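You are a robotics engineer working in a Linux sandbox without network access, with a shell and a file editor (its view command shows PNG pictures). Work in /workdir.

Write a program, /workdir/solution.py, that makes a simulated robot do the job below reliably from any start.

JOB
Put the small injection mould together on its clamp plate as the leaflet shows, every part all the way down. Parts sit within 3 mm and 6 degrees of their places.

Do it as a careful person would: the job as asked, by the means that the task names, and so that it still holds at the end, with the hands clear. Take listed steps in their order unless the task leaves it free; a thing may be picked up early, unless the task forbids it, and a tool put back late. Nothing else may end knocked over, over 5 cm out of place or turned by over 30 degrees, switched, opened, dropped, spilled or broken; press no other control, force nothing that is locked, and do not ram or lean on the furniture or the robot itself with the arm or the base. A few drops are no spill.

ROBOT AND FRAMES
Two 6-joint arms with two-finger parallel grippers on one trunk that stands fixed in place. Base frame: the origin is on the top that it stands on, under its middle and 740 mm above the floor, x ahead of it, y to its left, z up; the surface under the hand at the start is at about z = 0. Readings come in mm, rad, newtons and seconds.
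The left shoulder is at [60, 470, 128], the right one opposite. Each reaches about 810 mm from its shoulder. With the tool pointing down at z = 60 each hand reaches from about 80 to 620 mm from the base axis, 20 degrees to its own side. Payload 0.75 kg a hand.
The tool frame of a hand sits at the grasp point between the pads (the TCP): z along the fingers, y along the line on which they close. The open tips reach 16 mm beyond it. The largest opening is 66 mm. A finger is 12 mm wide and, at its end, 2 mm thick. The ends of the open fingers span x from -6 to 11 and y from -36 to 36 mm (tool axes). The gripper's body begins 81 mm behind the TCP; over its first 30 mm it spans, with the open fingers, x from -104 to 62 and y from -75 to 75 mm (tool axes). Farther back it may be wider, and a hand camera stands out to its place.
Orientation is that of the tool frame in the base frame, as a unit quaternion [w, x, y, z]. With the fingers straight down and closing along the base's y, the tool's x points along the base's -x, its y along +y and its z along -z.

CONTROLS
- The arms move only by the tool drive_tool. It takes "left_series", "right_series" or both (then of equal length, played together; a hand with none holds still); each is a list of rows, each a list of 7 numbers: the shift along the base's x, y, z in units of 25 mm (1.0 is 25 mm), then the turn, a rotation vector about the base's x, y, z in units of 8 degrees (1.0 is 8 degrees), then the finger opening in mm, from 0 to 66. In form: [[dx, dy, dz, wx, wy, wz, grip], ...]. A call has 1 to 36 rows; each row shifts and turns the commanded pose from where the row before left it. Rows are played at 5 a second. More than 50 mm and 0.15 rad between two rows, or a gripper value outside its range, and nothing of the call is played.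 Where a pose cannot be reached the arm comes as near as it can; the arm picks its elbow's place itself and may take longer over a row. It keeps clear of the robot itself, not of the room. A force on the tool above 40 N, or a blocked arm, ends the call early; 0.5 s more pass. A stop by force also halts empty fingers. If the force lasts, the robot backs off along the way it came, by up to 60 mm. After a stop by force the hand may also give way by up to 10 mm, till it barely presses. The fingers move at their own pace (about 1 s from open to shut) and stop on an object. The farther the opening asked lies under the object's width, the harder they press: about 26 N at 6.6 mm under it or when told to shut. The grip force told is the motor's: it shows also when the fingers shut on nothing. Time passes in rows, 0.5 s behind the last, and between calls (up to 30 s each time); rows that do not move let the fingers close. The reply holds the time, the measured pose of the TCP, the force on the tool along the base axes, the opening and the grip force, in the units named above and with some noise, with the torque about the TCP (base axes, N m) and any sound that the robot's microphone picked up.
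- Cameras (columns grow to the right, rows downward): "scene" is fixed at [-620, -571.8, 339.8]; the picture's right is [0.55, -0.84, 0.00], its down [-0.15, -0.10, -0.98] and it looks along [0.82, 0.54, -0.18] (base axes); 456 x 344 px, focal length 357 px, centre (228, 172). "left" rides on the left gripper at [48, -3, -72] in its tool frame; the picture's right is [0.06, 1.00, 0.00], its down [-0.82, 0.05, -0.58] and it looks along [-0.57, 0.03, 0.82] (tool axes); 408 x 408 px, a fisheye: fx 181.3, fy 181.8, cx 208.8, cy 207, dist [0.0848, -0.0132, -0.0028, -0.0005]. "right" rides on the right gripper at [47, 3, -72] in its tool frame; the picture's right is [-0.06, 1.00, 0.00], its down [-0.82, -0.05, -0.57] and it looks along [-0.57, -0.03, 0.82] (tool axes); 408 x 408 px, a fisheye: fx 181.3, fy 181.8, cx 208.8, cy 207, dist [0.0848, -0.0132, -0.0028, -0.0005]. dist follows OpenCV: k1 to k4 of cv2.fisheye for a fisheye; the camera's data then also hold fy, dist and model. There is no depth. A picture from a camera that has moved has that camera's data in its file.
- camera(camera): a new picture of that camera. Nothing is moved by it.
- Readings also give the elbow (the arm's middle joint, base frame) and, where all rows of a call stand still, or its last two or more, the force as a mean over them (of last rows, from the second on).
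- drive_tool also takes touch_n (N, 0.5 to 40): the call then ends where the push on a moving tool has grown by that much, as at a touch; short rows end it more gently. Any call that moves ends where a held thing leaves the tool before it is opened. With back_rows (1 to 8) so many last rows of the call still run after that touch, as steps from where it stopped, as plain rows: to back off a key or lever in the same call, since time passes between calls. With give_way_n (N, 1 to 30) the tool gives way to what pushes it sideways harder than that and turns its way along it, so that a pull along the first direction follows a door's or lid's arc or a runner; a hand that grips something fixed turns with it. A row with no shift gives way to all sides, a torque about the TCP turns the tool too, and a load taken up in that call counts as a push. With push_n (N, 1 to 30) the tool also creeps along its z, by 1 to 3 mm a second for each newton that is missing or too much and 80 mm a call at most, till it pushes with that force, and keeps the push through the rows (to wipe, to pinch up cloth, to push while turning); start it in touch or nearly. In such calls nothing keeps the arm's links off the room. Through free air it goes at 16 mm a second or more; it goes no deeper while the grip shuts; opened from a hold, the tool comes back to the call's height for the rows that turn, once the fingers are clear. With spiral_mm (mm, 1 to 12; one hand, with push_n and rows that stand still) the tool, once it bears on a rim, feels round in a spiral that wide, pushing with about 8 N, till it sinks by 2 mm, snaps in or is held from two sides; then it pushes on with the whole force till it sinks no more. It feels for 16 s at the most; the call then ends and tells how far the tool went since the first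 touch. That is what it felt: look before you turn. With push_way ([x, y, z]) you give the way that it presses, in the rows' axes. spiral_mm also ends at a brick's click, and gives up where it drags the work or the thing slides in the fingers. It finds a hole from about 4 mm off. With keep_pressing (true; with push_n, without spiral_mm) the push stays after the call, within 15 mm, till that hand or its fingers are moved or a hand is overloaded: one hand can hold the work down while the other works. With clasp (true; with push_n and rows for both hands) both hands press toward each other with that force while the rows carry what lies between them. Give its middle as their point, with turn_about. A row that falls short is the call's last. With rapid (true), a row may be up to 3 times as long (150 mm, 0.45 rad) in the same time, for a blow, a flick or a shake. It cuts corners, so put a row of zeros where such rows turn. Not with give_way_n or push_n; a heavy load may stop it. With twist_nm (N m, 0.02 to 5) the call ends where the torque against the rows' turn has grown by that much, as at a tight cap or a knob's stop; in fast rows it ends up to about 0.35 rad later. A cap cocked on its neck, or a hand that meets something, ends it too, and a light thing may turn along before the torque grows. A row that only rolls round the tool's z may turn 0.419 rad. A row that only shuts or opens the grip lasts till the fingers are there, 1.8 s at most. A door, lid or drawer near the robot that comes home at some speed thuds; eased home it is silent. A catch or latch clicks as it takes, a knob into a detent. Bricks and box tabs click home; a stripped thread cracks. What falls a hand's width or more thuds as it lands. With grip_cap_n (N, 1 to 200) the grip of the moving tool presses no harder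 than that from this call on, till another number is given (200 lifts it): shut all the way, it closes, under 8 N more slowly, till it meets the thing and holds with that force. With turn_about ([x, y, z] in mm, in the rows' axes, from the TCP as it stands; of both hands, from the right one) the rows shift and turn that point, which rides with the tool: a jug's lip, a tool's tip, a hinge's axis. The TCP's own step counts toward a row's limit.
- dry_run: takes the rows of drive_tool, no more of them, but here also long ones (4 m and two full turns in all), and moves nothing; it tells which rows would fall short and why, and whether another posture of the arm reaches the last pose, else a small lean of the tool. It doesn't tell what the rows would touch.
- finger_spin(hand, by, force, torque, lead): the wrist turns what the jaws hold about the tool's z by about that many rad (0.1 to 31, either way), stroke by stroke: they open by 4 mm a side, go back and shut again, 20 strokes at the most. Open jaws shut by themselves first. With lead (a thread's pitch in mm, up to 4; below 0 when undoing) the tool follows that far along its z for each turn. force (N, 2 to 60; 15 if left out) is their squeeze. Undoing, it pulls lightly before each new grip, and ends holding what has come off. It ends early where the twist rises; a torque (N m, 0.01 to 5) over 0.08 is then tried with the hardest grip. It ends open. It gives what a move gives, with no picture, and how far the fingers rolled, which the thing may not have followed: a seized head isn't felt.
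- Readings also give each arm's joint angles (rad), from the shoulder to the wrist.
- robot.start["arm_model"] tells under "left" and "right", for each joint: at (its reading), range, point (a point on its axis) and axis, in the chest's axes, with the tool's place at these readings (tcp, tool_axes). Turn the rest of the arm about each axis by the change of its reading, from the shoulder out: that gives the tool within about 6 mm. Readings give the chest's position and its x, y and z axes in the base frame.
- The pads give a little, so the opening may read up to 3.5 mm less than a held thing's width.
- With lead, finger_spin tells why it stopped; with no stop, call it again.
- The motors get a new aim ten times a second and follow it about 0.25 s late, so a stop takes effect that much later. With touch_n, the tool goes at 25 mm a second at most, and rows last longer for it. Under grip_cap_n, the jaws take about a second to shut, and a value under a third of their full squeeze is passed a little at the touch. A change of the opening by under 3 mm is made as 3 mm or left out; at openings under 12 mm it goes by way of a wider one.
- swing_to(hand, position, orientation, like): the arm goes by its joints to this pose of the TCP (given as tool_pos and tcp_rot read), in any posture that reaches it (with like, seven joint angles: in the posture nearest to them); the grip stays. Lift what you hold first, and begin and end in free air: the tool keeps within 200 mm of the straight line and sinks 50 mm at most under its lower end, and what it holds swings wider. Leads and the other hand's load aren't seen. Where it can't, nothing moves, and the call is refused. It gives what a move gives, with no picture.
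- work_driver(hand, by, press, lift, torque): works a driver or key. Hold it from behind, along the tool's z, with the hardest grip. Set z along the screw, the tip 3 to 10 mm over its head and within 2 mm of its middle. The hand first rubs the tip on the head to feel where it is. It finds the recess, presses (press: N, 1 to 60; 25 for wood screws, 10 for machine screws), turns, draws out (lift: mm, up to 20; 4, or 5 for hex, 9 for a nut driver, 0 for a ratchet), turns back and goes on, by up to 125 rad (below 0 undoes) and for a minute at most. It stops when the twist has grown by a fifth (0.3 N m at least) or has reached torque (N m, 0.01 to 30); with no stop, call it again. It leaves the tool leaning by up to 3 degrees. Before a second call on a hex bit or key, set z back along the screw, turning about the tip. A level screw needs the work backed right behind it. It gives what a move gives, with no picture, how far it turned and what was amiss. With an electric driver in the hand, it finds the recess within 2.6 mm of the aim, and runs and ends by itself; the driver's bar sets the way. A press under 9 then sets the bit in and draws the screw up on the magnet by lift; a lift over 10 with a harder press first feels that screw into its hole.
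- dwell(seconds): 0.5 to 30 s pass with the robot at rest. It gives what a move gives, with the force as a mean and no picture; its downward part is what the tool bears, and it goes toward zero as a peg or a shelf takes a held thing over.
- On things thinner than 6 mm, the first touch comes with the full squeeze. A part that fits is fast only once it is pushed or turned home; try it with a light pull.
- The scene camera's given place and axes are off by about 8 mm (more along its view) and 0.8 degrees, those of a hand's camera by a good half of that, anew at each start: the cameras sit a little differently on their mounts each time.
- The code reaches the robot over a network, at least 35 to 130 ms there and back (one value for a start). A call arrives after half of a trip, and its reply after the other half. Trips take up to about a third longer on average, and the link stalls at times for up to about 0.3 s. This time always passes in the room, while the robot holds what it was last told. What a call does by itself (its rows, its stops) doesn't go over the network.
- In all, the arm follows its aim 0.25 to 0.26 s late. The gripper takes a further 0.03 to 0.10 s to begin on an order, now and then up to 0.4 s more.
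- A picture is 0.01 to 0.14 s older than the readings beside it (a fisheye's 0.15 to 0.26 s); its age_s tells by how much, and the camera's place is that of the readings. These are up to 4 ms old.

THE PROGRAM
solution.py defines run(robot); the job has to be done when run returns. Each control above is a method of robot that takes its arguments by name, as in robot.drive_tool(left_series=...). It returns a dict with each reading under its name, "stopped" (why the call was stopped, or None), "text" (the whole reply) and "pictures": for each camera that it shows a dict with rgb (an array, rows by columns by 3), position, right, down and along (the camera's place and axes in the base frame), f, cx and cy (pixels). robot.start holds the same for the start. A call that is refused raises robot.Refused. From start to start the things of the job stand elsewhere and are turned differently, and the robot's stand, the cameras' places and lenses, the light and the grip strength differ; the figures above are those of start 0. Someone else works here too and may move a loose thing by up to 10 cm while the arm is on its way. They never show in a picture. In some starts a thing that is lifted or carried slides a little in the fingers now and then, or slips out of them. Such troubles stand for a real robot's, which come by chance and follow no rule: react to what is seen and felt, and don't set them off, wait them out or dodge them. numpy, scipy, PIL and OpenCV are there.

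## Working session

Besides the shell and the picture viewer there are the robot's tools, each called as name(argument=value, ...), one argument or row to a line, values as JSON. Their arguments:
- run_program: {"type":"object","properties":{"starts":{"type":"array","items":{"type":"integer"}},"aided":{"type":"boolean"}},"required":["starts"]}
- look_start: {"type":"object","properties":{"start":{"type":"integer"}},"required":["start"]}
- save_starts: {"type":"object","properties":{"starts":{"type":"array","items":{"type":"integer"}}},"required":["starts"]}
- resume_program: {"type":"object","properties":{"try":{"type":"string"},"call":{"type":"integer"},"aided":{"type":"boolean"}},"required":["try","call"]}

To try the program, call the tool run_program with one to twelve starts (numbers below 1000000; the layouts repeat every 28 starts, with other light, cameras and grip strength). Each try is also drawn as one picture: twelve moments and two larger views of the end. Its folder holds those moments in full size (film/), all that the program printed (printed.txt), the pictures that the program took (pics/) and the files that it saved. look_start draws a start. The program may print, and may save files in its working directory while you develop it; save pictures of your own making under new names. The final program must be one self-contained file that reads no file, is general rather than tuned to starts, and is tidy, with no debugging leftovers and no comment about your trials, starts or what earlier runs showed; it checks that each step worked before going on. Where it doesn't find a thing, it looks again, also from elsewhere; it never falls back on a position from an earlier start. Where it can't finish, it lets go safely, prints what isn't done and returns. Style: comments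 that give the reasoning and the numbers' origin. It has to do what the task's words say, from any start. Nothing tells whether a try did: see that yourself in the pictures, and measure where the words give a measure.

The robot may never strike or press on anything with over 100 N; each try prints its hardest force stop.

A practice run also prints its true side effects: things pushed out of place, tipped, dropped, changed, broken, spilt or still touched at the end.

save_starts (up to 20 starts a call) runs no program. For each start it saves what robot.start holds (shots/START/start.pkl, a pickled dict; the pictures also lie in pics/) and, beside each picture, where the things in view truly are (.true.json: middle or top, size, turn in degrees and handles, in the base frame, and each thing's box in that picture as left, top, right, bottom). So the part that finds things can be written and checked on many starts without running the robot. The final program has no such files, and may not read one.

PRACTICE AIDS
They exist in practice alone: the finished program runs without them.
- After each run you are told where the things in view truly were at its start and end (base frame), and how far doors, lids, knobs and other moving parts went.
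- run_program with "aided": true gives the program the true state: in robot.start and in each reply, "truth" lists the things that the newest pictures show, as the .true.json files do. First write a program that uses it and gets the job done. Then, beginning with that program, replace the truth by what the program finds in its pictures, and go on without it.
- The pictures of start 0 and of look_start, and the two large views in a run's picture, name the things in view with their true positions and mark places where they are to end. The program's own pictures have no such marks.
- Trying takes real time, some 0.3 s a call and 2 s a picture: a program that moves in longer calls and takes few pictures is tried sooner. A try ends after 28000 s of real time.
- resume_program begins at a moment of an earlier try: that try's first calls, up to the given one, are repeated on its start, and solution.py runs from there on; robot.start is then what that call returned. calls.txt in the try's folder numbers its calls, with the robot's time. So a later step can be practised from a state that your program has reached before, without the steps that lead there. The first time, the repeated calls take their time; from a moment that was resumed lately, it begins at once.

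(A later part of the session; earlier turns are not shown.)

View /workdir/v/a.png

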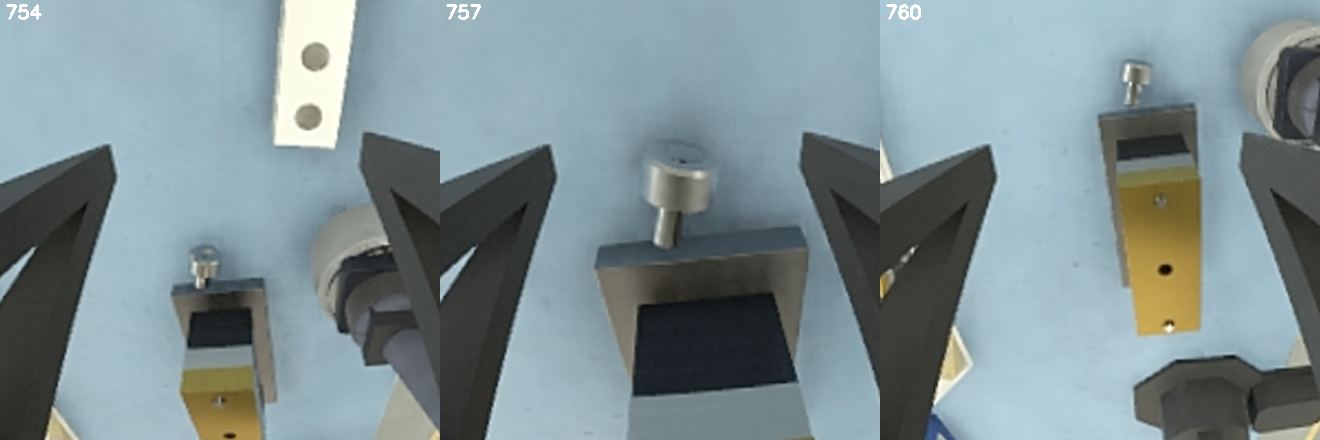

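```bash
cd /workdir && ls && wc -l src/*.py && cat mk.sh && cat src/p0*.py src/p1*.py src/p2*.py
```

```text
an1.py
an10.py
an11.py
an12.py
an13.py
an14.py
an15.py
an16.py
an2.py
an3.py
an4.py
an5.py
an6.py
an7.py
an8.py
an9.py
cal.pkl
calls.py
devtail.py
dr.py
dropx.py
dv.py
e2.py
e3.py
e4.py
e5.py
e6.py
ed.py
explib.py
kin.py
lay.py
mk.sh
mv.py
mv2.py
mv3.py
ob.py
obs.pkl
ov.py
pics
rawlib.py
rp.py
runs
shots
sm.py
solution.py
src
src_ctx4
src_ctx6
start0
t1.py
t10.py
t11.py
t12.py
t13.py
t14.py
t2.py
t3.py
t4.py
t5.py
t6.py
t7.py
t8.py
t9.py
tool_list.py
trk.py
v
vl.py
vw.py
   16 src/p0_head.py
  127 src/p1_geom.py
  219 src/p2_model.py
  279 src/p3_vision.py
  351 src/p4_world.py
  241 src/p5_arm.py
  167 src/p6_plan.py
  388 src/p7_job.py
 1788 total
#!/bin/bash
cd /workdir; cat src/p[0-9]*.py > solution.py; [ "$1" = final ] || cat devtail.py >> solution.py; python3 -c "import solution"
"""Put the small injection mould together on its clamp plate, as the leaflet shows.

The joint readings are degrees off and the holes have 0.4 mm of play, so all is done by sight.
The hand cameras find the parts by colour and shape and then follow their edges. One Kalman
filter holds the pose of every part together with the errors of both arms. Each part is looked
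at before it is picked, measured again in the hand, lined up over its pins, lowered until it
sits, let go and looked at once more.

Units are mm, rad and N. Poses are 4 x 4 matrices; a twist is (shift, rotation vector).
"""
import itertools

import cv2
import numpy as np
from scipy.spatial.transform import Rotation


# ---------------------------------------------------------------------------------------------
# Poses
# ---------------------------------------------------------------------------------------------

X, Y, Z = np.eye(3)
DEG = np.pi / 180
norm = np.linalg.norm


def grid(*axes):
    return np.array(list(itertools.product(*axes)), float)


def skew(v):
    return np.array([[0, -v[2], v[1]], [v[2], 0, -v[0]], [-v[1], v[0], 0]])


def turn(v):
    """The rotation matrix of a rotation vector."""
    a, k = norm(v) + 1e-12, skew(v)
    return np.eye(3) + np.sin(a) / a * k + 2 * (np.sin(a / 2) / a) ** 2 * k @ k


def rotvec(r):
    return Rotation.from_matrix(r).as_rotvec()


def pose(r=np.eye(3), p=(0, 0, 0)):
    t = np.eye(4)
    t[:3, :3], t[:3, 3] = r, p
    return t


def shift(x=0, y=0, z=0):
    return pose(p=(x, y, z))


def flat(x, y, yaw, z=0):
    return pose(turn(Z * yaw), (x, y, z))


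def inverse(t):
    return pose(t[:3, :3].T, -t[:3, :3].T @ t[:3, 3])


def apply(t, points):
    return np.asarray(points) @ t[:3, :3].T + t[:3, 3]


def from_twist(x):
    return pose(turn(x[3:]), x[:3])


def to_twist(t):
    return np.r_[t[:3, 3], rotvec(t[:3, :3])]


def adjoint(t):
    """Takes a twist in the frame t to the same motion in the frame that t is given in."""
    a = np.zeros((6, 6))
    a[:3, :3] = a[3:, 3:] = t[:3, :3]
    a[:3, 3:] = skew(t[:3, 3]) @ t[:3, :3]
    return a


def wrap(angle, period=2 * np.pi):
    return (angle + period / 2) % period - period / 2


def yaw_of(t):
    return np.arctan2(t[1, 0], t[0, 0])


def tilt_of(t):
    return np.arccos(np.clip(t[2, 2], -1, 1))


def spread(xy, z, tilt, yaw):
    """The covariance of a twist with these standard deviations."""
    return np.diag(np.square([xy, xy, z, tilt, tilt, yaw]))


# ---------------------------------------------------------------------------------------------
# Kinematics. Joints: waist, shoulder, elbow, forearm roll, wrist pitch, wrist roll.
# ---------------------------------------------------------------------------------------------

SIDE = {"left": 1, "right": -1}
# Link lengths from robot.start["arm_model"]. The upper arm is cranked by 60 mm in 300.
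UPPER_ARM, CRANK, FOREARM, HAND = 305.9, 0.1959, 300.0, 199.7


def shoulder_of(hand):
    return np.array([60.0, 470.0 * SIDE[hand], 128.0])


def forward(hand, q):
    """The tool's pose, and each joint's motion as a twist in the base frame."""
    r, p, motions = np.eye(3), shoulder_of(hand), []
    links = (0 * Z, UPPER_ARM * turn(Y * CRANK) @ Z, FOREARM * Z, 0 * Z, 0 * Z, HAND * Z)
    for angle, axis, link in zip(q, (Z, Y, Y, Z, Y, Z), links):
        motions.append(np.r_[skew(p) @ r @ axis, r @ axis])
        r = r @ turn(axis * angle)
        p = p + r @ link
    return pose(r, p), np.array(motions).T


def backward(hand, tool):
    """The joints for a tool pose, elbow up and wrist bent down; None beyond the arm's reach."""
    wrist = tool[:3, 3] - HAND * tool[:3, 2] - shoulder_of(hand)
    c = (wrist @ wrist - UPPER_ARM ** 2 - FOREARM ** 2) / (2 * UPPER_ARM * FOREARM)
    if abs(c) > 1:
        return None
    bend = np.arccos(c)
    waist = np.arctan2(wrist[1], wrist[0])
    lean = (np.arctan2(norm(wrist[:2]), wrist[2])
            - np.arctan2(FOREARM * np.sin(bend), UPPER_ARM + FOREARM * c))
    m = (turn(Z * waist) @ turn(Y * (lean + bend))).T @ tool[:3, :3]
    return np.array([waist, lean - CRANK, bend + CRANK, np.arctan2(m[1, 2], m[0, 2]),
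                     np.arccos(np.clip(m[2, 2], -1, 1)), np.arctan2(m[2, 1], -m[2, 0])])


def hand_down(yaw, pitch=0.0):
    """A tool pointing down. Its camera is on the side opposite to yaw; a pitch about the line
    on which the fingers close leans it toward the camera's side."""
    return turn(Z * yaw) @ turn(-Y * pitch) @ np.diag([-1.0, 1.0, -1.0])


# ---------------------------------------------------------------------------------------------
# The things. Each frame lies in the middle of the underside, x along the mould's length.
# The sizes are measured from camera pictures of the parts.
# ---------------------------------------------------------------------------------------------

class Shape:
    """A box and upright cylinders (x, y, radius, bottom, top), which hide what is behind them,
    and rims (x, y, radius, height): the circles that show as edges. Polished steel mirrors its
    surroundings and often shows no edge: so do all pins, and a round part below the height foot."""

    def __init__(self, name, colour, box=None, cylinders=(), rims=(), outline=None, foot=0):
        self.name, self.colour, self.box, self.foot, self.part = name, colour, box, foot, self
        self.cylinders, self.rims = list(cylinders), list(rims)
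        self.round = box is None
        # Length, width and height of the silhouette that the colour search looks for.
        self.outline = outline or box
        self.height = max([box[2] if box else 0] + [c[4] for c in cylinders] + [r[3] for r in rims])
        self.radius = norm(self.outline[:2]) / 2 if box else self.outline[0] / 2

    def edges(self, eye, step):
        """Points on the edges as seen from eye, their directions, and whether each is a main
        edge, one that can be counted on."""
        pieces = []

        def line(a, b, main):
            a, b = np.array(a, float), np.array(b, float)
            n = max(1, int(norm(b - a) / step))
            along = (np.arange(n)[:, None] + 0.5) / n
            pieces.append((a + (b - a) * along, np.tile((b - a) / norm(b - a), (n, 1)), [main] * n))

        if self.box:
            length, width, height = self.box
            corners = np.array([(1, 1), (-1, 1), (-1, -1), (1, -1)]) * (length / 2, width / 2)
            for a, b in zip(corners, np.roll(corners, 1, axis=0)):
                line((*a, 0), (*b, 0), True)
                line((*a, height), (*b, height), True)
                line((*a, 0), (*a, height), True)
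        for x, y, r, bottom, top in self.cylinders:
            distance = np.hypot(eye[0] - x, eye[1] - y)
            for side in (-1, 1) if distance > 1.2 * r else ():
                a = np.arctan2(eye[1] - y, eye[0] - x) + side * np.arccos(r / distance)
                at = (x + r * np.cos(a), y + r * np.sin(a))
                line((*at, bottom), (*at, top), self.round and bottom >= self.foot)
        for x, y, r, z in self.rims:
            n = max(10, int(2 * np.pi * r / step))
            a = (np.arange(n) + 0.5) * 2 * np.pi / n
            pieces.append((np.c_[x + r * np.cos(a), y + r * np.sin(a), 0 * a + z],
                           np.c_[-np.sin(a), np.cos(a), 0 * a], [self.round and z >= self.foot] * n))
        return [np.concatenate(column) for column in zip(*pieces)]

    def hides(self, eye, points, grown):
        """Which points lie behind the shape, grown by so many mm, as seen from eye."""
        ray = points - eye
        ray[np.abs(ray) < 1e-9] = 1e-9
        spans = []
        if self.box:
            high = np.array(self.box) * (0.5, 0.5, 1) + grown
            a, b = (np.r_[-high[:2], -grown] - eye) / ray, (high - eye) / ray
            spans.append((np.minimum(a, b).max(1), np.maximum(a, b).min(1)))
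        for x, y, r, bottom, top in self.cylinders:
            out = eye[:2] - (x, y)
            square, mixed = (ray[:, :2] ** 2).sum(1), ray[:, :2] @ out
            root = np.sqrt(np.maximum(mixed ** 2 - square * (out @ out - (r + grown) ** 2), 0))
            a, b = (bottom - grown - eye[2]) / ray[:, 2], (top + grown - eye[2]) / ray[:, 2]
            spans.append((np.maximum((-mixed - root) / square, np.minimum(a, b)),
                          np.minimum((-mixed + root) / square, np.maximum(a, b))))
        return np.any([(enter < leave) & (enter < 1) & (leave > 0) for enter, leave in spans], 0)

    def distance(self, points):
        """How far points lie outside the shape, at least."""
        gaps = [np.maximum(norm(points[:, :2] - (x, y), axis=1) - r, points[:, 2] - top - 2)
                for x, y, r, _, top in self.cylinders]
        if self.box:
            gaps.append((np.abs(points) - np.array(self.box) * (0.5, 0.5, 1)).max(1))
        return np.min(gaps, axis=0)


class Mould:
    """The clamp plate with the parts that sit on it so far. To the cameras they are one thing,
    which is still known when a held plate hides most of it."""

    def __init__(self):
        self.name, self.round, self.radius, self.height = CLAMP.name, False, CLAMP.radius, OVER - 10
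        self.part, self.parts = self, [(CLAMP, np.zeros(3))]

    def edges(self, eye, step):
        pieces = []
        for part, at in self.parts:
            points, directions, main = part.edges(eye - at, 1.3 * step)
            # Round parts have the most play on their seats.
            pieces.append((points + at, directions, main & (not part.round)))
        return [np.concatenate(column) for column in zip(*pieces)]

    def hides(self, eye, points, grown):
        return np.any([part.hides(eye - at, points - at, grown) for part, at in self.parts], axis=0)

    def distance(self, points):
        return np.min([part.distance(points - at) for part, at in self.parts], axis=0)


class Tipped:
    """A part that has fallen over, taken as a thing of its own, to be gripped along its y.
    rest is the part's pose in it. Set down in the pose righted, it comes to lie a step nearer
    to upright. Lying round parts show their outline at the height of the axis, the foot."""

    def __init__(self, part, rest, outline, tips, righted=None, foot=0, round_=False):
        self.part, self.rest, self.outline, self.foot, self.round = part, rest, outline, foot, round_
        self.name, self.colour, self.box = part.name, part.colour, None
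        self.height, self.radius = outline[2], norm(outline[:2]) / 2
        self.righted = inverse(rest) if righted is None else righted
        GRIPS[self] = outline[1], tips

    def edges(self, eye, step):
        points, directions, main = self.part.edges(apply(inverse(self.rest), eye), step)
        return apply(self.rest, points), directions @ self.rest[:3, :3].T, main | self.part.round

    def hides(self, eye, points, grown):
        return self.part.hides(apply(inverse(self.rest), eye), apply(inverse(self.rest), points), grown)

    def distance(self, points):
        return self.part.distance(apply(inverse(self.rest), points))


def pair(x, y, *rest):
    return [(x, y, *rest), (-x, -y, *rest)]


DOWELS = pair(0, 17) + pair(62, 19) + pair(62, -19)
CLAMP = Shape("clamp plate", "grey", (190, 84, 16),
              pair(62, 0, 5, 16, 102.5) + [(x, y, 3, 16, 23) for x, y in DOWELS],
              pair(62, 0, 3, 107) + [(x, y, 2, 24) for x, y in DOWELS])
EJECTOR = Shape("ejector pin plate", "red", (94, 52, 14),
                pair(20, 0, 2.5, 14, 77) + pair(38, 0, 3.5, 14, 62.5),
                pair(0, 17, 3.4, 14) + pair(20, 0, 1.6, 78) + pair(38, 0, 2.3, 64))
SPRING = Shape("return spring", "blue", None, [(0, 0, 7.7, 0, 30)],
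               [(0, 0, 7.7, 0), (0, 0, 7.7, 30), (0, 0, 4.9, 30)], (15.4, 15.4, 30))
SPACER = Shape("spacer block", "black", (24, 56, 44), (), [(0, 0, 5.4, 44)] + pair(0, 19, 3.4, 44))
CORE = Shape("core plate", "grey", (150, 56, 20), (),
             pair(62, 0, 5.35, 20) + pair(38, 0, 4.3, 20) + pair(20, 0, 11, 20)
             + pair(62, 0, 5.35, 0) + pair(38, 0, 4.3, 0) + pair(20, 0, 3, 0))
INSERT = Shape("core insert", "copper", None, [(0, 0, 10.5, 0, 10), (0, 0, 6.5, 10, 23.5)],
               [(0, 0, 10.5, 0), (0, 0, 10.5, 10), (0, 0, 6.2, 24), (0, 0, 2.9, 24)], (21, 21, 12))
CAVITY = Shape("cavity plate", "yellow", (150, 56, 22), (),
               pair(62, 0, 5.35, 22) + [(0, 0, 6, 22)] + pair(62, 0, 5.35, 0) + pair(20, 0, 8, 0))
BUSH = Shape("sprue bush", "grey", None, [(0, 0, 5.5, 0, 21.5), (0, 0, 13, 21.5, 35)],
             [(0, 0, 13, 21.5), (0, 0, 12.2, 36), (0, 0, 7.3, 36)], (26, 26, 36), foot=34)
RING = Shape("locating ring", "black", None, [(0, 0, 26, 0, 11)],
             [(0, 0, 26, 0), (0, 0, 26, 11), (0, 0, 13.4, 11)], (52, 52, 11))
BLOCK = Shape("parts block", "white", (124, 40, 26))
# Where the springs and the bush stand in the parts block's pockets.
POCKETS = {SPRING: [shift(-42, 0, 16), shift(-4, 0, 16)], BUSH: [shift(38, 0, 12)]}

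# Where a part is gripped: its width there, and how far over its underside the fingertips stay.
GRIPS = {EJECTOR: (52, 5), SPRING: (15.4, 17), SPACER: (56, 26), CORE: (56, 5), INSERT: (13, 14),
         CAVITY: (56, 6), BUSH: (26, 25.5), RING: (52, 3.5)}
# How fallen parts lie. A plate on its edge topples by itself once it leans by 55 degrees.
LYING, ON_EDGE, LEANING = turn(90 * DEG * Y), turn(-90 * DEG * X), turn(55 * DEG * X)
TIPPED = [Tipped(SPRING, pose(LYING, (-15, 0, 7.7)), (30, 15.4, 12), 2.5, foot=4),
          Tipped(SPACER, pose(LYING, (-22, 0, 12)), (44, 56, 24), 8),
          Tipped(SPACER, pose(LYING @ turn(90 * DEG * Z), (-22, 0, 28)), (44, 24, 56), 30),
          Tipped(INSERT, pose(LYING, (-9, 0, 10.5)), (18, 21, 14), 4, foot=7),
          Tipped(BUSH, pose(LYING, (-29, 0, 13)), (15, 26, 18), 7, foot=8),
          Tipped(BUSH, pose(LYING @ LYING, (0, 0, 36)), (26, 26, 14.5), 3, pose(LYING.T, (0, 0, 13)), 12, True),
          *(Tipped(plate, pose(ON_EDGE, (0, -height / 2, width / 2)), (length, height, width), width - 14,
                   pose(LEANING, (0, 0, height / 2 * LEANING[2, 1])))
            for plate in (EJECTOR, CORE, CAVITY) for length, width, height in [plate.box])]
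# Where the fingertips press a part down: their opening, clear of pins and holes, and the height.
TOPS = {EJECTOR: (0, 14), SPRING: (10, 30), SPACER: (22, 44), CORE: (0, 20), INSERT: (16.5, 10),
        CAVITY: (22, 22), BUSH: (0, 36), RING: (36, 11)}
# The leaflet's steps: the part, the x and z of its underside on the clamp plate, and the height
# at which it meets the first pin or hole that guides it.
STEPS = [(EJECTOR, 0, 16, 24), (SPRING, 38, 30, 80), (SPRING, -38, 30, 80),
         (SPACER, 62, 16, 107), (SPACER, -62, 16, 107), (CORE, 0, 60, 107),
         (INSERT, 20, 70, 94), (INSERT, -20, 70, 94), (CAVITY, 0, 80, 107),
         (BUSH, 0, 80.5, 102), (RING, 0, 102, 116)]
OVER = 128.0  # the height of a part's underside when it is brought over the pillars

OPEN = 66.0
PAD = np.array([3.5, 0, 12.0])  # the middle of the pads' last 8 mm, in tool axes

# A finger's edges as the hand camera sees them, in tool axes with y counted outward from half
# the opening: the end, the inner edge and the outer one.
FINGER_END = (8.8, -0.1, 16.2), (-0.6, -0.1, 16.1)
FINGER_INNER = (-0.6, -0.1, 16.1), (-23, 6, -45)
FINGER_OUTER = (8.8, 3, 16.2), (16.8, 21, -25)


def on_finger(points, gap, side):
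    return (np.array(points, float) + Y * gap / 2) * (1, side, 1)


class Fingers:
    """The empty fingers, followed like a part: they tell how the camera sits on the hand."""
    name, round, radius = "fingers", False, 60

    def __init__(self, gap):
        points, directions, inward = [], [], []
        for line, n, into in (FINGER_END, 8, Y), (FINGER_INNER, 30, Y), (FINGER_OUTER, 24, -X):
            for side in -1, 1:
                a, b = on_finger(line, gap, side)
                points.append(a + (b - a) * (np.arange(n)[:, None] + 0.75) / (n + 0.5))
                directions += [(b - a) / norm(b - a)] * n
                inward += [into * (1, side, 1)] * n
        self.points, self.directions, self.inward = map(np.vstack, (points, directions, inward))

    def edges(self, eye, step):
        return self.points, self.directions, np.ones(len(self.points), bool)

    def guesses(self, picture, mount):
        """For each of several depths of the camera, the pose that best has the dark fingers
        inside these edges and something lighter outside."""
        light = cv2.GaussianBlur(np.log(picture.rgb.mean(2) + 8), (0, 0), 1.0)
        steps = np.arange(-14, 14.1, 1.0)
        for depth in range(-18, 19, 3):
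            moves = grid(steps, steps, [depth])
            inside, outside = (picture.at(light, picture.project(
                apply(inverse(mount), self.points + k * self.inward) - moves[:, None])) for k in (1.2, -1.2))
            yield inverse(mount @ shift(*moves[np.clip(outside - inside, -0.1, 0.4).mean(1).argmax()]))
```

```bash
cd /workdir && cat src/p3*.py
```

```text
# ---------------------------------------------------------------------------------------------
# Pictures
# ---------------------------------------------------------------------------------------------

STEEP = 0.69  # things are measured only within 46 degrees of straight down (its cosine)


def ramp(value, zero, one):
    return np.clip((value - zero) / (one - zero), 0, 1)


def camera_pose(data):
    u, _, v = np.linalg.svd(np.array([data["right"], data["down"], data["along"]]).T)
    return pose(u @ v, data["position"])


class Picture:
    """One picture of a hand's fisheye camera."""
    LENS = 208  # px from the centre to the rim of the lens's circle, less its blurred edge

    def __init__(self, data):
        self.rgb = data["rgb"].astype(np.float32)
        self.focal = np.array([data["f"], data["fy"]])
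        self.centre = np.array([data["cx"], data["cy"]])
        self.distortion = np.r_[np.array(data["dist"])[::-1], 1]
        rows, columns = np.indices(self.rgb.shape[:2])
        self.lens = np.hypot(columns - self.centre[0], rows - self.centre[1]) < self.LENS
        self.lens[:3] = self.lens[-3:] = self.lens[:, :3] = self.lens[:, -3:] = False
        self.free = self.lens
        self.colours = None

    def project(self, points):
        off_axis = np.hypot(points[..., 0], points[..., 1]) + 1e-9
        angle = np.arctan2(off_axis, points[..., 2])
        bent = angle * np.polyval(self.distortion, np.minimum(angle ** 2, 2.5))
        return points[..., :2] * (bent / off_axis)[..., None] * self.focal + self.centre

    def rays(self, pixels):
        m = (pixels - self.centre) / self.focal
        angle = bent = norm(m, axis=1) + 1e-9
        for _ in range(6):
            angle = bent / np.polyval(self.distortion, angle ** 2)
        return np.c_[m * (np.sin(angle) / bent)[:, None], np.cos(angle)]

    @staticmethod
    def at(image, pixels):
        """The image's values at these pixels; its border stands for all that lies outside."""
        k = np.clip(np.rint(pixels).astype(int), 0, np.array(image.shape[1::-1]) - 1)
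        return image[k[..., 1], k[..., 0]]

    def mask_fingers(self, mount, gap):
        """Leave out what the fingers cover: all between their edges and the picture's rim."""
        cover = np.zeros(self.lens.shape, np.uint8)
        corners = [(-30, 7, -70), *FINGER_INNER[::-1], *FINGER_OUTER, (24, 22, -40), (24, 70, -40),
                   (40, 70, -80), (20, 15, -90)]
        chain = np.vstack([np.linspace(a, b, 8) for a, b in zip(corners, corners[1:])])
        for side in -1, 1:
            pixels = self.project(apply(inverse(mount), on_finger(chain, gap, side)))
            cv2.fillPoly(cover, [np.rint(pixels).astype(np.int32)], 1)
        self.free = self.lens & (cv2.dilate(cover, np.ones((7, 7), np.uint8)) == 0)

    def classify(self, table):
        """How much each pixel looks like each colour, from 0 to 1. Colours are taken as log
        ratios to the table's, which cancels the camera's gain and cast."""
        r, g, b = np.moveaxis(np.log(cv2.GaussianBlur(self.rgb, (0, 0), 0.8) + 8) - table, 2, 0)
        warm, green = r - b, g - (r + b) / 2
        neutral = ramp(warm, 0.15, 0.28) * ramp(warm, 0.85, 0.65)
        self.colours = {
            "table": ramp(np.abs(warm), 0.26, 0.14) * ramp(g, -0.95, -0.7),
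            "grey": neutral * ramp(g, -1.35, -1.1),
            "white": neutral * ramp(g, -0.25, 0.0),
            "black": ramp(g, -0.65, -0.95) * ramp(np.abs(warm - 0.25), 0.5, 0.3),
            "blue": ramp(warm, -0.2, -0.4),
            "red": ramp(warm, 0.7, 1.0) * ramp(green, -0.25, -0.4),
            "yellow": ramp(warm, 0.8, 1.1) * ramp(green, 0.05, 0.2),
            "copper": ramp(warm, 0.5, 0.75) * ramp(np.abs(green + 0.08), 0.3, 0.18)}

    def table_colour(self, camera):
        """The log colour of the table, which fills most of the ground between the arms."""
        ground = np.array(list(itertools.product(range(40, 240, 5), range(-380, 380, 5), [0])))
        pixels = self.project(apply(inverse(camera), ground))
        logs = np.log(self.at(self.rgb, pixels)[self.at(self.free, pixels)] + 8)
        bluish = logs[:, 2] - logs[:, 0]
        return np.median(logs[np.abs(bluish - np.percentile(bluish, 70)) < 0.06], axis=0)

    def patch(self, colour, camera, height):
        """The points at this height that show the colour, as far as they are seen from above."""
        pixels = np.argwhere((self.colours[colour] > 0.5) & self.free)[:, ::-1]
        rays = self.rays(pixels) @ camera[:3, :3].T
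        rays = rays[rays[:, 2] < -STEEP]
        return camera[:3, 3] + rays * (height - camera[2, 3]) / rays[:, 2:]

    def find_edges(self, pixels, normals, reach):
        """The strongest edge within reach of each pixel, nearer ones preferred: how far along
        the normal it lies, its strength, and whether the picture gets lighter across it."""
        steps = np.arange(-reach - 1, reach + 1.25, 0.5)
        profile = 0
        for aside in -1, 0, 1:
            middle = pixels + aside * normals[:, ::-1] * (-1, 1)
            m = (middle[:, None] + steps[:, None] * normals[:, None]).astype(np.float32)
            profile = profile + cv2.remap(self.rgb, m[..., 0], m[..., 1], cv2.INTER_CUBIC) / 3
        change, steps = profile[:, 2:] - profile[:, :-2], steps[1:-1]
        slope = norm(change, axis=2)
        peak = (slope[:, 1:-1] >= slope[:, 2:]) & (slope[:, 1:-1] > slope[:, :-2])
        score = (slope * np.exp(-0.85 * (steps / reach) ** 2))[:, 1:-1] * peak
        i, k = np.arange(len(pixels)), score.argmax(1) + 1
        before, top, after = slope[i, k - 1], slope[i, k], slope[i, k + 1]
        vertex = 0.25 * (before - after) / np.minimum(before - 2 * top + after, -1e-6)
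        found = peak[i, k - 1]
        return (steps[k] + vertex) * found, top * found, np.sign(change[i, k].sum(1))


def search(picture, camera, shape, floor=0.0):
    """Where the shape may stand upright at that height: (score, pose), the best first.
    A place scores by the shape's colour inside its silhouette and the table's around it."""
    length, width, height = shape.outline
    colour, eye = picture.colours[shape.colour], camera[:3, 3]
    if shape.round:
        a = np.arange(16) * np.pi / 8
        normals = np.c_[np.cos(a), np.sin(a)]
        border = normals * length / 2
        inner = np.vstack([border * k for k in ((0.65, 0.85) if shape.part in (RING, BUSH) else (0.4, 0.75))])
    else:
        u, v = np.linspace(-0.42, 0.42, 7) * length, np.linspace(-0.38, 0.38, 5) * width
        border = np.array([(x, s * width / 2) for s in (-1, 1) for x in u]
                          + [(s * length / 2, y) for s in (-1, 1) for y in v])
        normals = np.repeat([(0, -1), (0, 1), (-1, 0), (1, 0)], (7, 7, 5, 5), axis=0)
        inner = np.array(list(itertools.product(u, v)))

    def score(places, margin):
        c, s = np.cos(places[:, 2:]), np.sin(places[:, 2:])

        def turned(p):
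            return np.stack([c * p[:, 0] - s * p[:, 1], s * p[:, 0] + c * p[:, 1]], -1)

        def mean(image, xy, z):
            points = np.dstack([xy, floor + z + 0 * xy[..., 0]])
            pixels = picture.project(apply(inverse(camera), points))
            seen = picture.at(picture.free, pixels)
            # What can't be seen counts a little against a place.
            return (picture.at(image, pixels) * seen).sum(1) / (seen.sum(1) + 0.3 * (~seen).sum(1))

        middle, out = places[:, None, :2], turned(normals)
        edge = middle + turned(border)
        # The silhouette runs along the foot of the sides that face the camera, else along the top.
        level = np.where(((eye[:2] - edge) * out).sum(2) > 0, shape.foot, height)
        inside = (mean(colour, middle + turned(inner), height)
                  + mean(colour, edge - margin * out, level)) / 2
        around = mean((picture.colours["table"] + 1 - colour) / 2, edge + (margin + 1) * out, level)
        return inside * around ** 2

    seeds = picture.patch(shape.colour, camera, floor + height)[:, :2]
    if shape is RING:
        seeds = np.vstack([seeds + (20, 0), seeds - (0, 20)])
    grid = min(12, width / 4, length / 4)
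    seeds = np.unique(np.rint(seeds / grid), axis=0) * grid
    seeds = seeds[on_table(seeds)]
    yaws = [0.0] if shape.round else np.arange(18) * 10 * DEG
    places = np.array([(x, y, yaw) for x, y in seeds for yaw in yaws]).reshape(-1, 3)
    if not len(places):
        return []
    scores = np.concatenate([score(p, 0.7 * grid)
                             for p in np.array_split(places, len(places) // 2000 + 1)])
    moves = np.array(list(itertools.product((0, -1, 1), (0, -1, 1), (0, -1, 1)[:len(yaws)])))
    found = []
    while len(found) < 4 and scores.max() > 0.1:
        best = places[scores.argmax()]
        scores[norm(places[:, :2] - best[:2], axis=1) < 0.75 * min(length, width)] = 0
        for size in 0.7, 0.5, 0.35, 0.25, 0.15, 0.1:
            near = best + moves * size * (grid, grid, 10 * DEG)
            weights = np.exp(40 * score(near, max(2, size * grid)))
            best = weights @ near / weights.sum()
        found.append((score(best[None], 3)[0], flat(*best, floor)))
    return sorted(found, key=lambda f: -f[0])


def overlap(picture, shape, place):
    """How well the silhouette of a shape, at this place in the camera's frame, and the patch of
    its colour there cover each other: what they have in common over what either has."""
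    eye = inverse(place)[:3, 3]
    outline = np.rint(picture.project(apply(place, shape.edges(eye, 3.0)[0]))).astype(np.int32)
    around = cv2.fillConvexPoly(np.zeros(picture.free.shape, np.uint8), cv2.convexHull(outline), 1)
    around = picture.free & (cv2.dilate(around, np.ones((11, 11), np.uint8)) > 0)
    inside = shape.hides(eye, eye + 999 * picture.rays(np.argwhere(around)[:, ::-1]) @ place[:3, :3], 0)
    colour = picture.colours[shape.colour][around]
    return np.minimum(inside, colour).sum() / (np.maximum(inside, colour).sum() + 1)


def by_silhouette(picture, camera, shape, place):
    """A place from the search, turned and moved until the shape covers its colour best."""
    steps = grid(*[(0, -1, 1)] * 3) * (1, 1, 4 * DEG)
    for moves in grid([0], [0], np.arange(12) * 30 * DEG), 4 * steps, 2 * steps, steps:
        place = max((place @ flat(*m) for m in moves), key=lambda p: overlap(picture, shape, inverse(camera) @ p))
    return place


def on_table(xy):
    """Within an arm's reach of the middle, and off the post and the arms' feet."""
    feet = norm(np.c_[xy[:, 0] - 60, np.abs(xy[:, 1]) - 470], axis=1)
    return ((xy[:, 0] > -220) & (xy[:, 0] < 480) & (np.abs(xy[:, 1]) < 560)
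            & (norm(xy, axis=1) > 50) & (feet > 85))


def in_view(picture, shape, place, others):
    """The edge points that nothing hides of a shape at this place in the camera's frame: the
    points, their pixels and normals in the picture, whether they belong to the main body, and
    which share they are of what would show with nothing in the way."""
    eye = inverse(place)[:3, 3]
    points, directions, main = shape.edges(eye, min(max(1.0, norm(eye) / 70), shape.radius / 4))
    ahead = apply(place, points)
    pixels = picture.project(ahead)
    along = picture.project(ahead + 0.1 * directions @ place[:3, :3].T) - pixels
    length = norm(along, axis=1) + 1e-9
    normals = along[:, ::-1] * (-1, 1) / length[:, None]
    # An edge that points at the camera has no usable direction.
    front = length > 0.025 * picture.focal[0] / norm(ahead, axis=1)
    if isinstance(shape, Fingers):
        keep = front & picture.at(picture.lens, pixels)
        return points[keep], pixels[keep], normals[keep], main[keep], keep.mean()
    front &= ~shape.hides(eye, points, -0.15)
    keep = front & picture.at(picture.free, pixels)
    for other, camera, grown in others:
        keep &= ~other.hides(camera[:3, 3], apply(camera, ahead), grown)
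    share = (keep & main).sum() / max(1, (front & main).sum())
    points, pixels, normals, main = points[keep], pixels[keep], normals[keep], main[keep]
    # Blur merges edges that run within 3.5 px of each other: only a silhouette counts there.
    apart = pixels[None] - pixels[:, None]
    across = np.abs((apart * normals[:, None]).sum(2))
    crowded = ((across > 0.2) & (across < 3.5) & (np.abs(normals @ normals.T) > 0.9)
               & ((apart ** 2).sum(2) - across ** 2 < 2.0) & (main[None] >= main[:, None]))
    beside = [shape.hides(eye, eye + 999 * picture.rays(pixels + s * normals) @ place[:3, :3], 0)
              for s in (-0.5, 0.5)]
    keep = ~crowded.any(1) | (beside[0] != beside[1])
    return points[keep], pixels[keep], normals[keep], main[keep], share


class Fit:
    """A shape's pose in the camera's frame, drawn onto the picture's edges from a first guess.

    info, pull: the Gauss-Newton terms of the edges alone, for a twist of the fitted pose.
    seen: how many edge points lie in view, share: which part of the outline that is.
    matched: the part of them that has an edge, support: the same for the main edges, in the
    direction of motion where it is least.
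    """

    def __init__(self, picture, shape, guess, expected, covariance, others, reaches):
        self.pose, self.seen, self.share, self.matched, self.support = guess, 0, 0.0, 0.0, 0.0
        # Blur makes dark areas a fraction of a pixel smaller; that is the seventh unknown.
        prior = np.zeros((7, 7))
        prior[:6, :6], prior[6, 6] = np.linalg.inv(covariance), 1 / 0.25 ** 2
        for reach in reaches:
            points, pixels, normals, main, self.share = in_view(picture, shape, self.pose, others)
            self.seen = len(points)
            if self.seen < 12:
                return
            offset, strength, lighter = picture.find_edges(pixels, normals, reach)
            ahead = apply(self.pose, points)
            moved = [picture.project(ahead + 0.01 * axis) for axis in self.pose[:3, :3].T]
            slide = np.stack([((m - pixels) * normals).sum(1) / 0.01 for m in moved], axis=1)
            rows = np.c_[slide, np.cross(points, slide), lighter]
            # Edges scatter by 0.3 px, and neighbours err alike: one in eight is independent.
            clear = ramp(strength, 4, 14) * np.where(main, 1, 0.5) / 8 / 0.3 ** 2
            astray, step = np.r_[to_twist(inverse(expected) @ self.pose), 0], np.zeros(7)
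            for scale in reach / np.array([2, 3, 4, 4]):
                weight = clear / (1 + ((offset - rows @ step) / scale) ** 2) ** 2
                info, pull = rows.T @ (rows * weight[:, None]), rows.T @ (weight * offset)
                step = np.linalg.solve(info + prior, pull - prior @ astray)
            self.pose = self.pose @ from_twist(step[:6])
        blur = info[:6, 6] / (info[6, 6] + prior[6, 6])
        self.info = info[:6, :6] - np.outer(blur, info[6, :6])
        self.pull = pull[:6] - blur * pull[6] - self.info @ step[:6]
        hit = (np.abs(offset - rows @ step) < 0.9) & (strength > 6)
        self.matched = hit.mean()
        planar = rows[:, [0, 1] if shape.round else [0, 1, 5]] * np.where(main, 1, 0.4)[:, None]
        whole = planar.T @ planar
        whole += 0.01 * np.diag(np.diag(whole) + 1e-6)
        self.support = np.linalg.eigvals(
            np.linalg.solve(whole, planar[hit].T @ planar[hit])).real.min()
```

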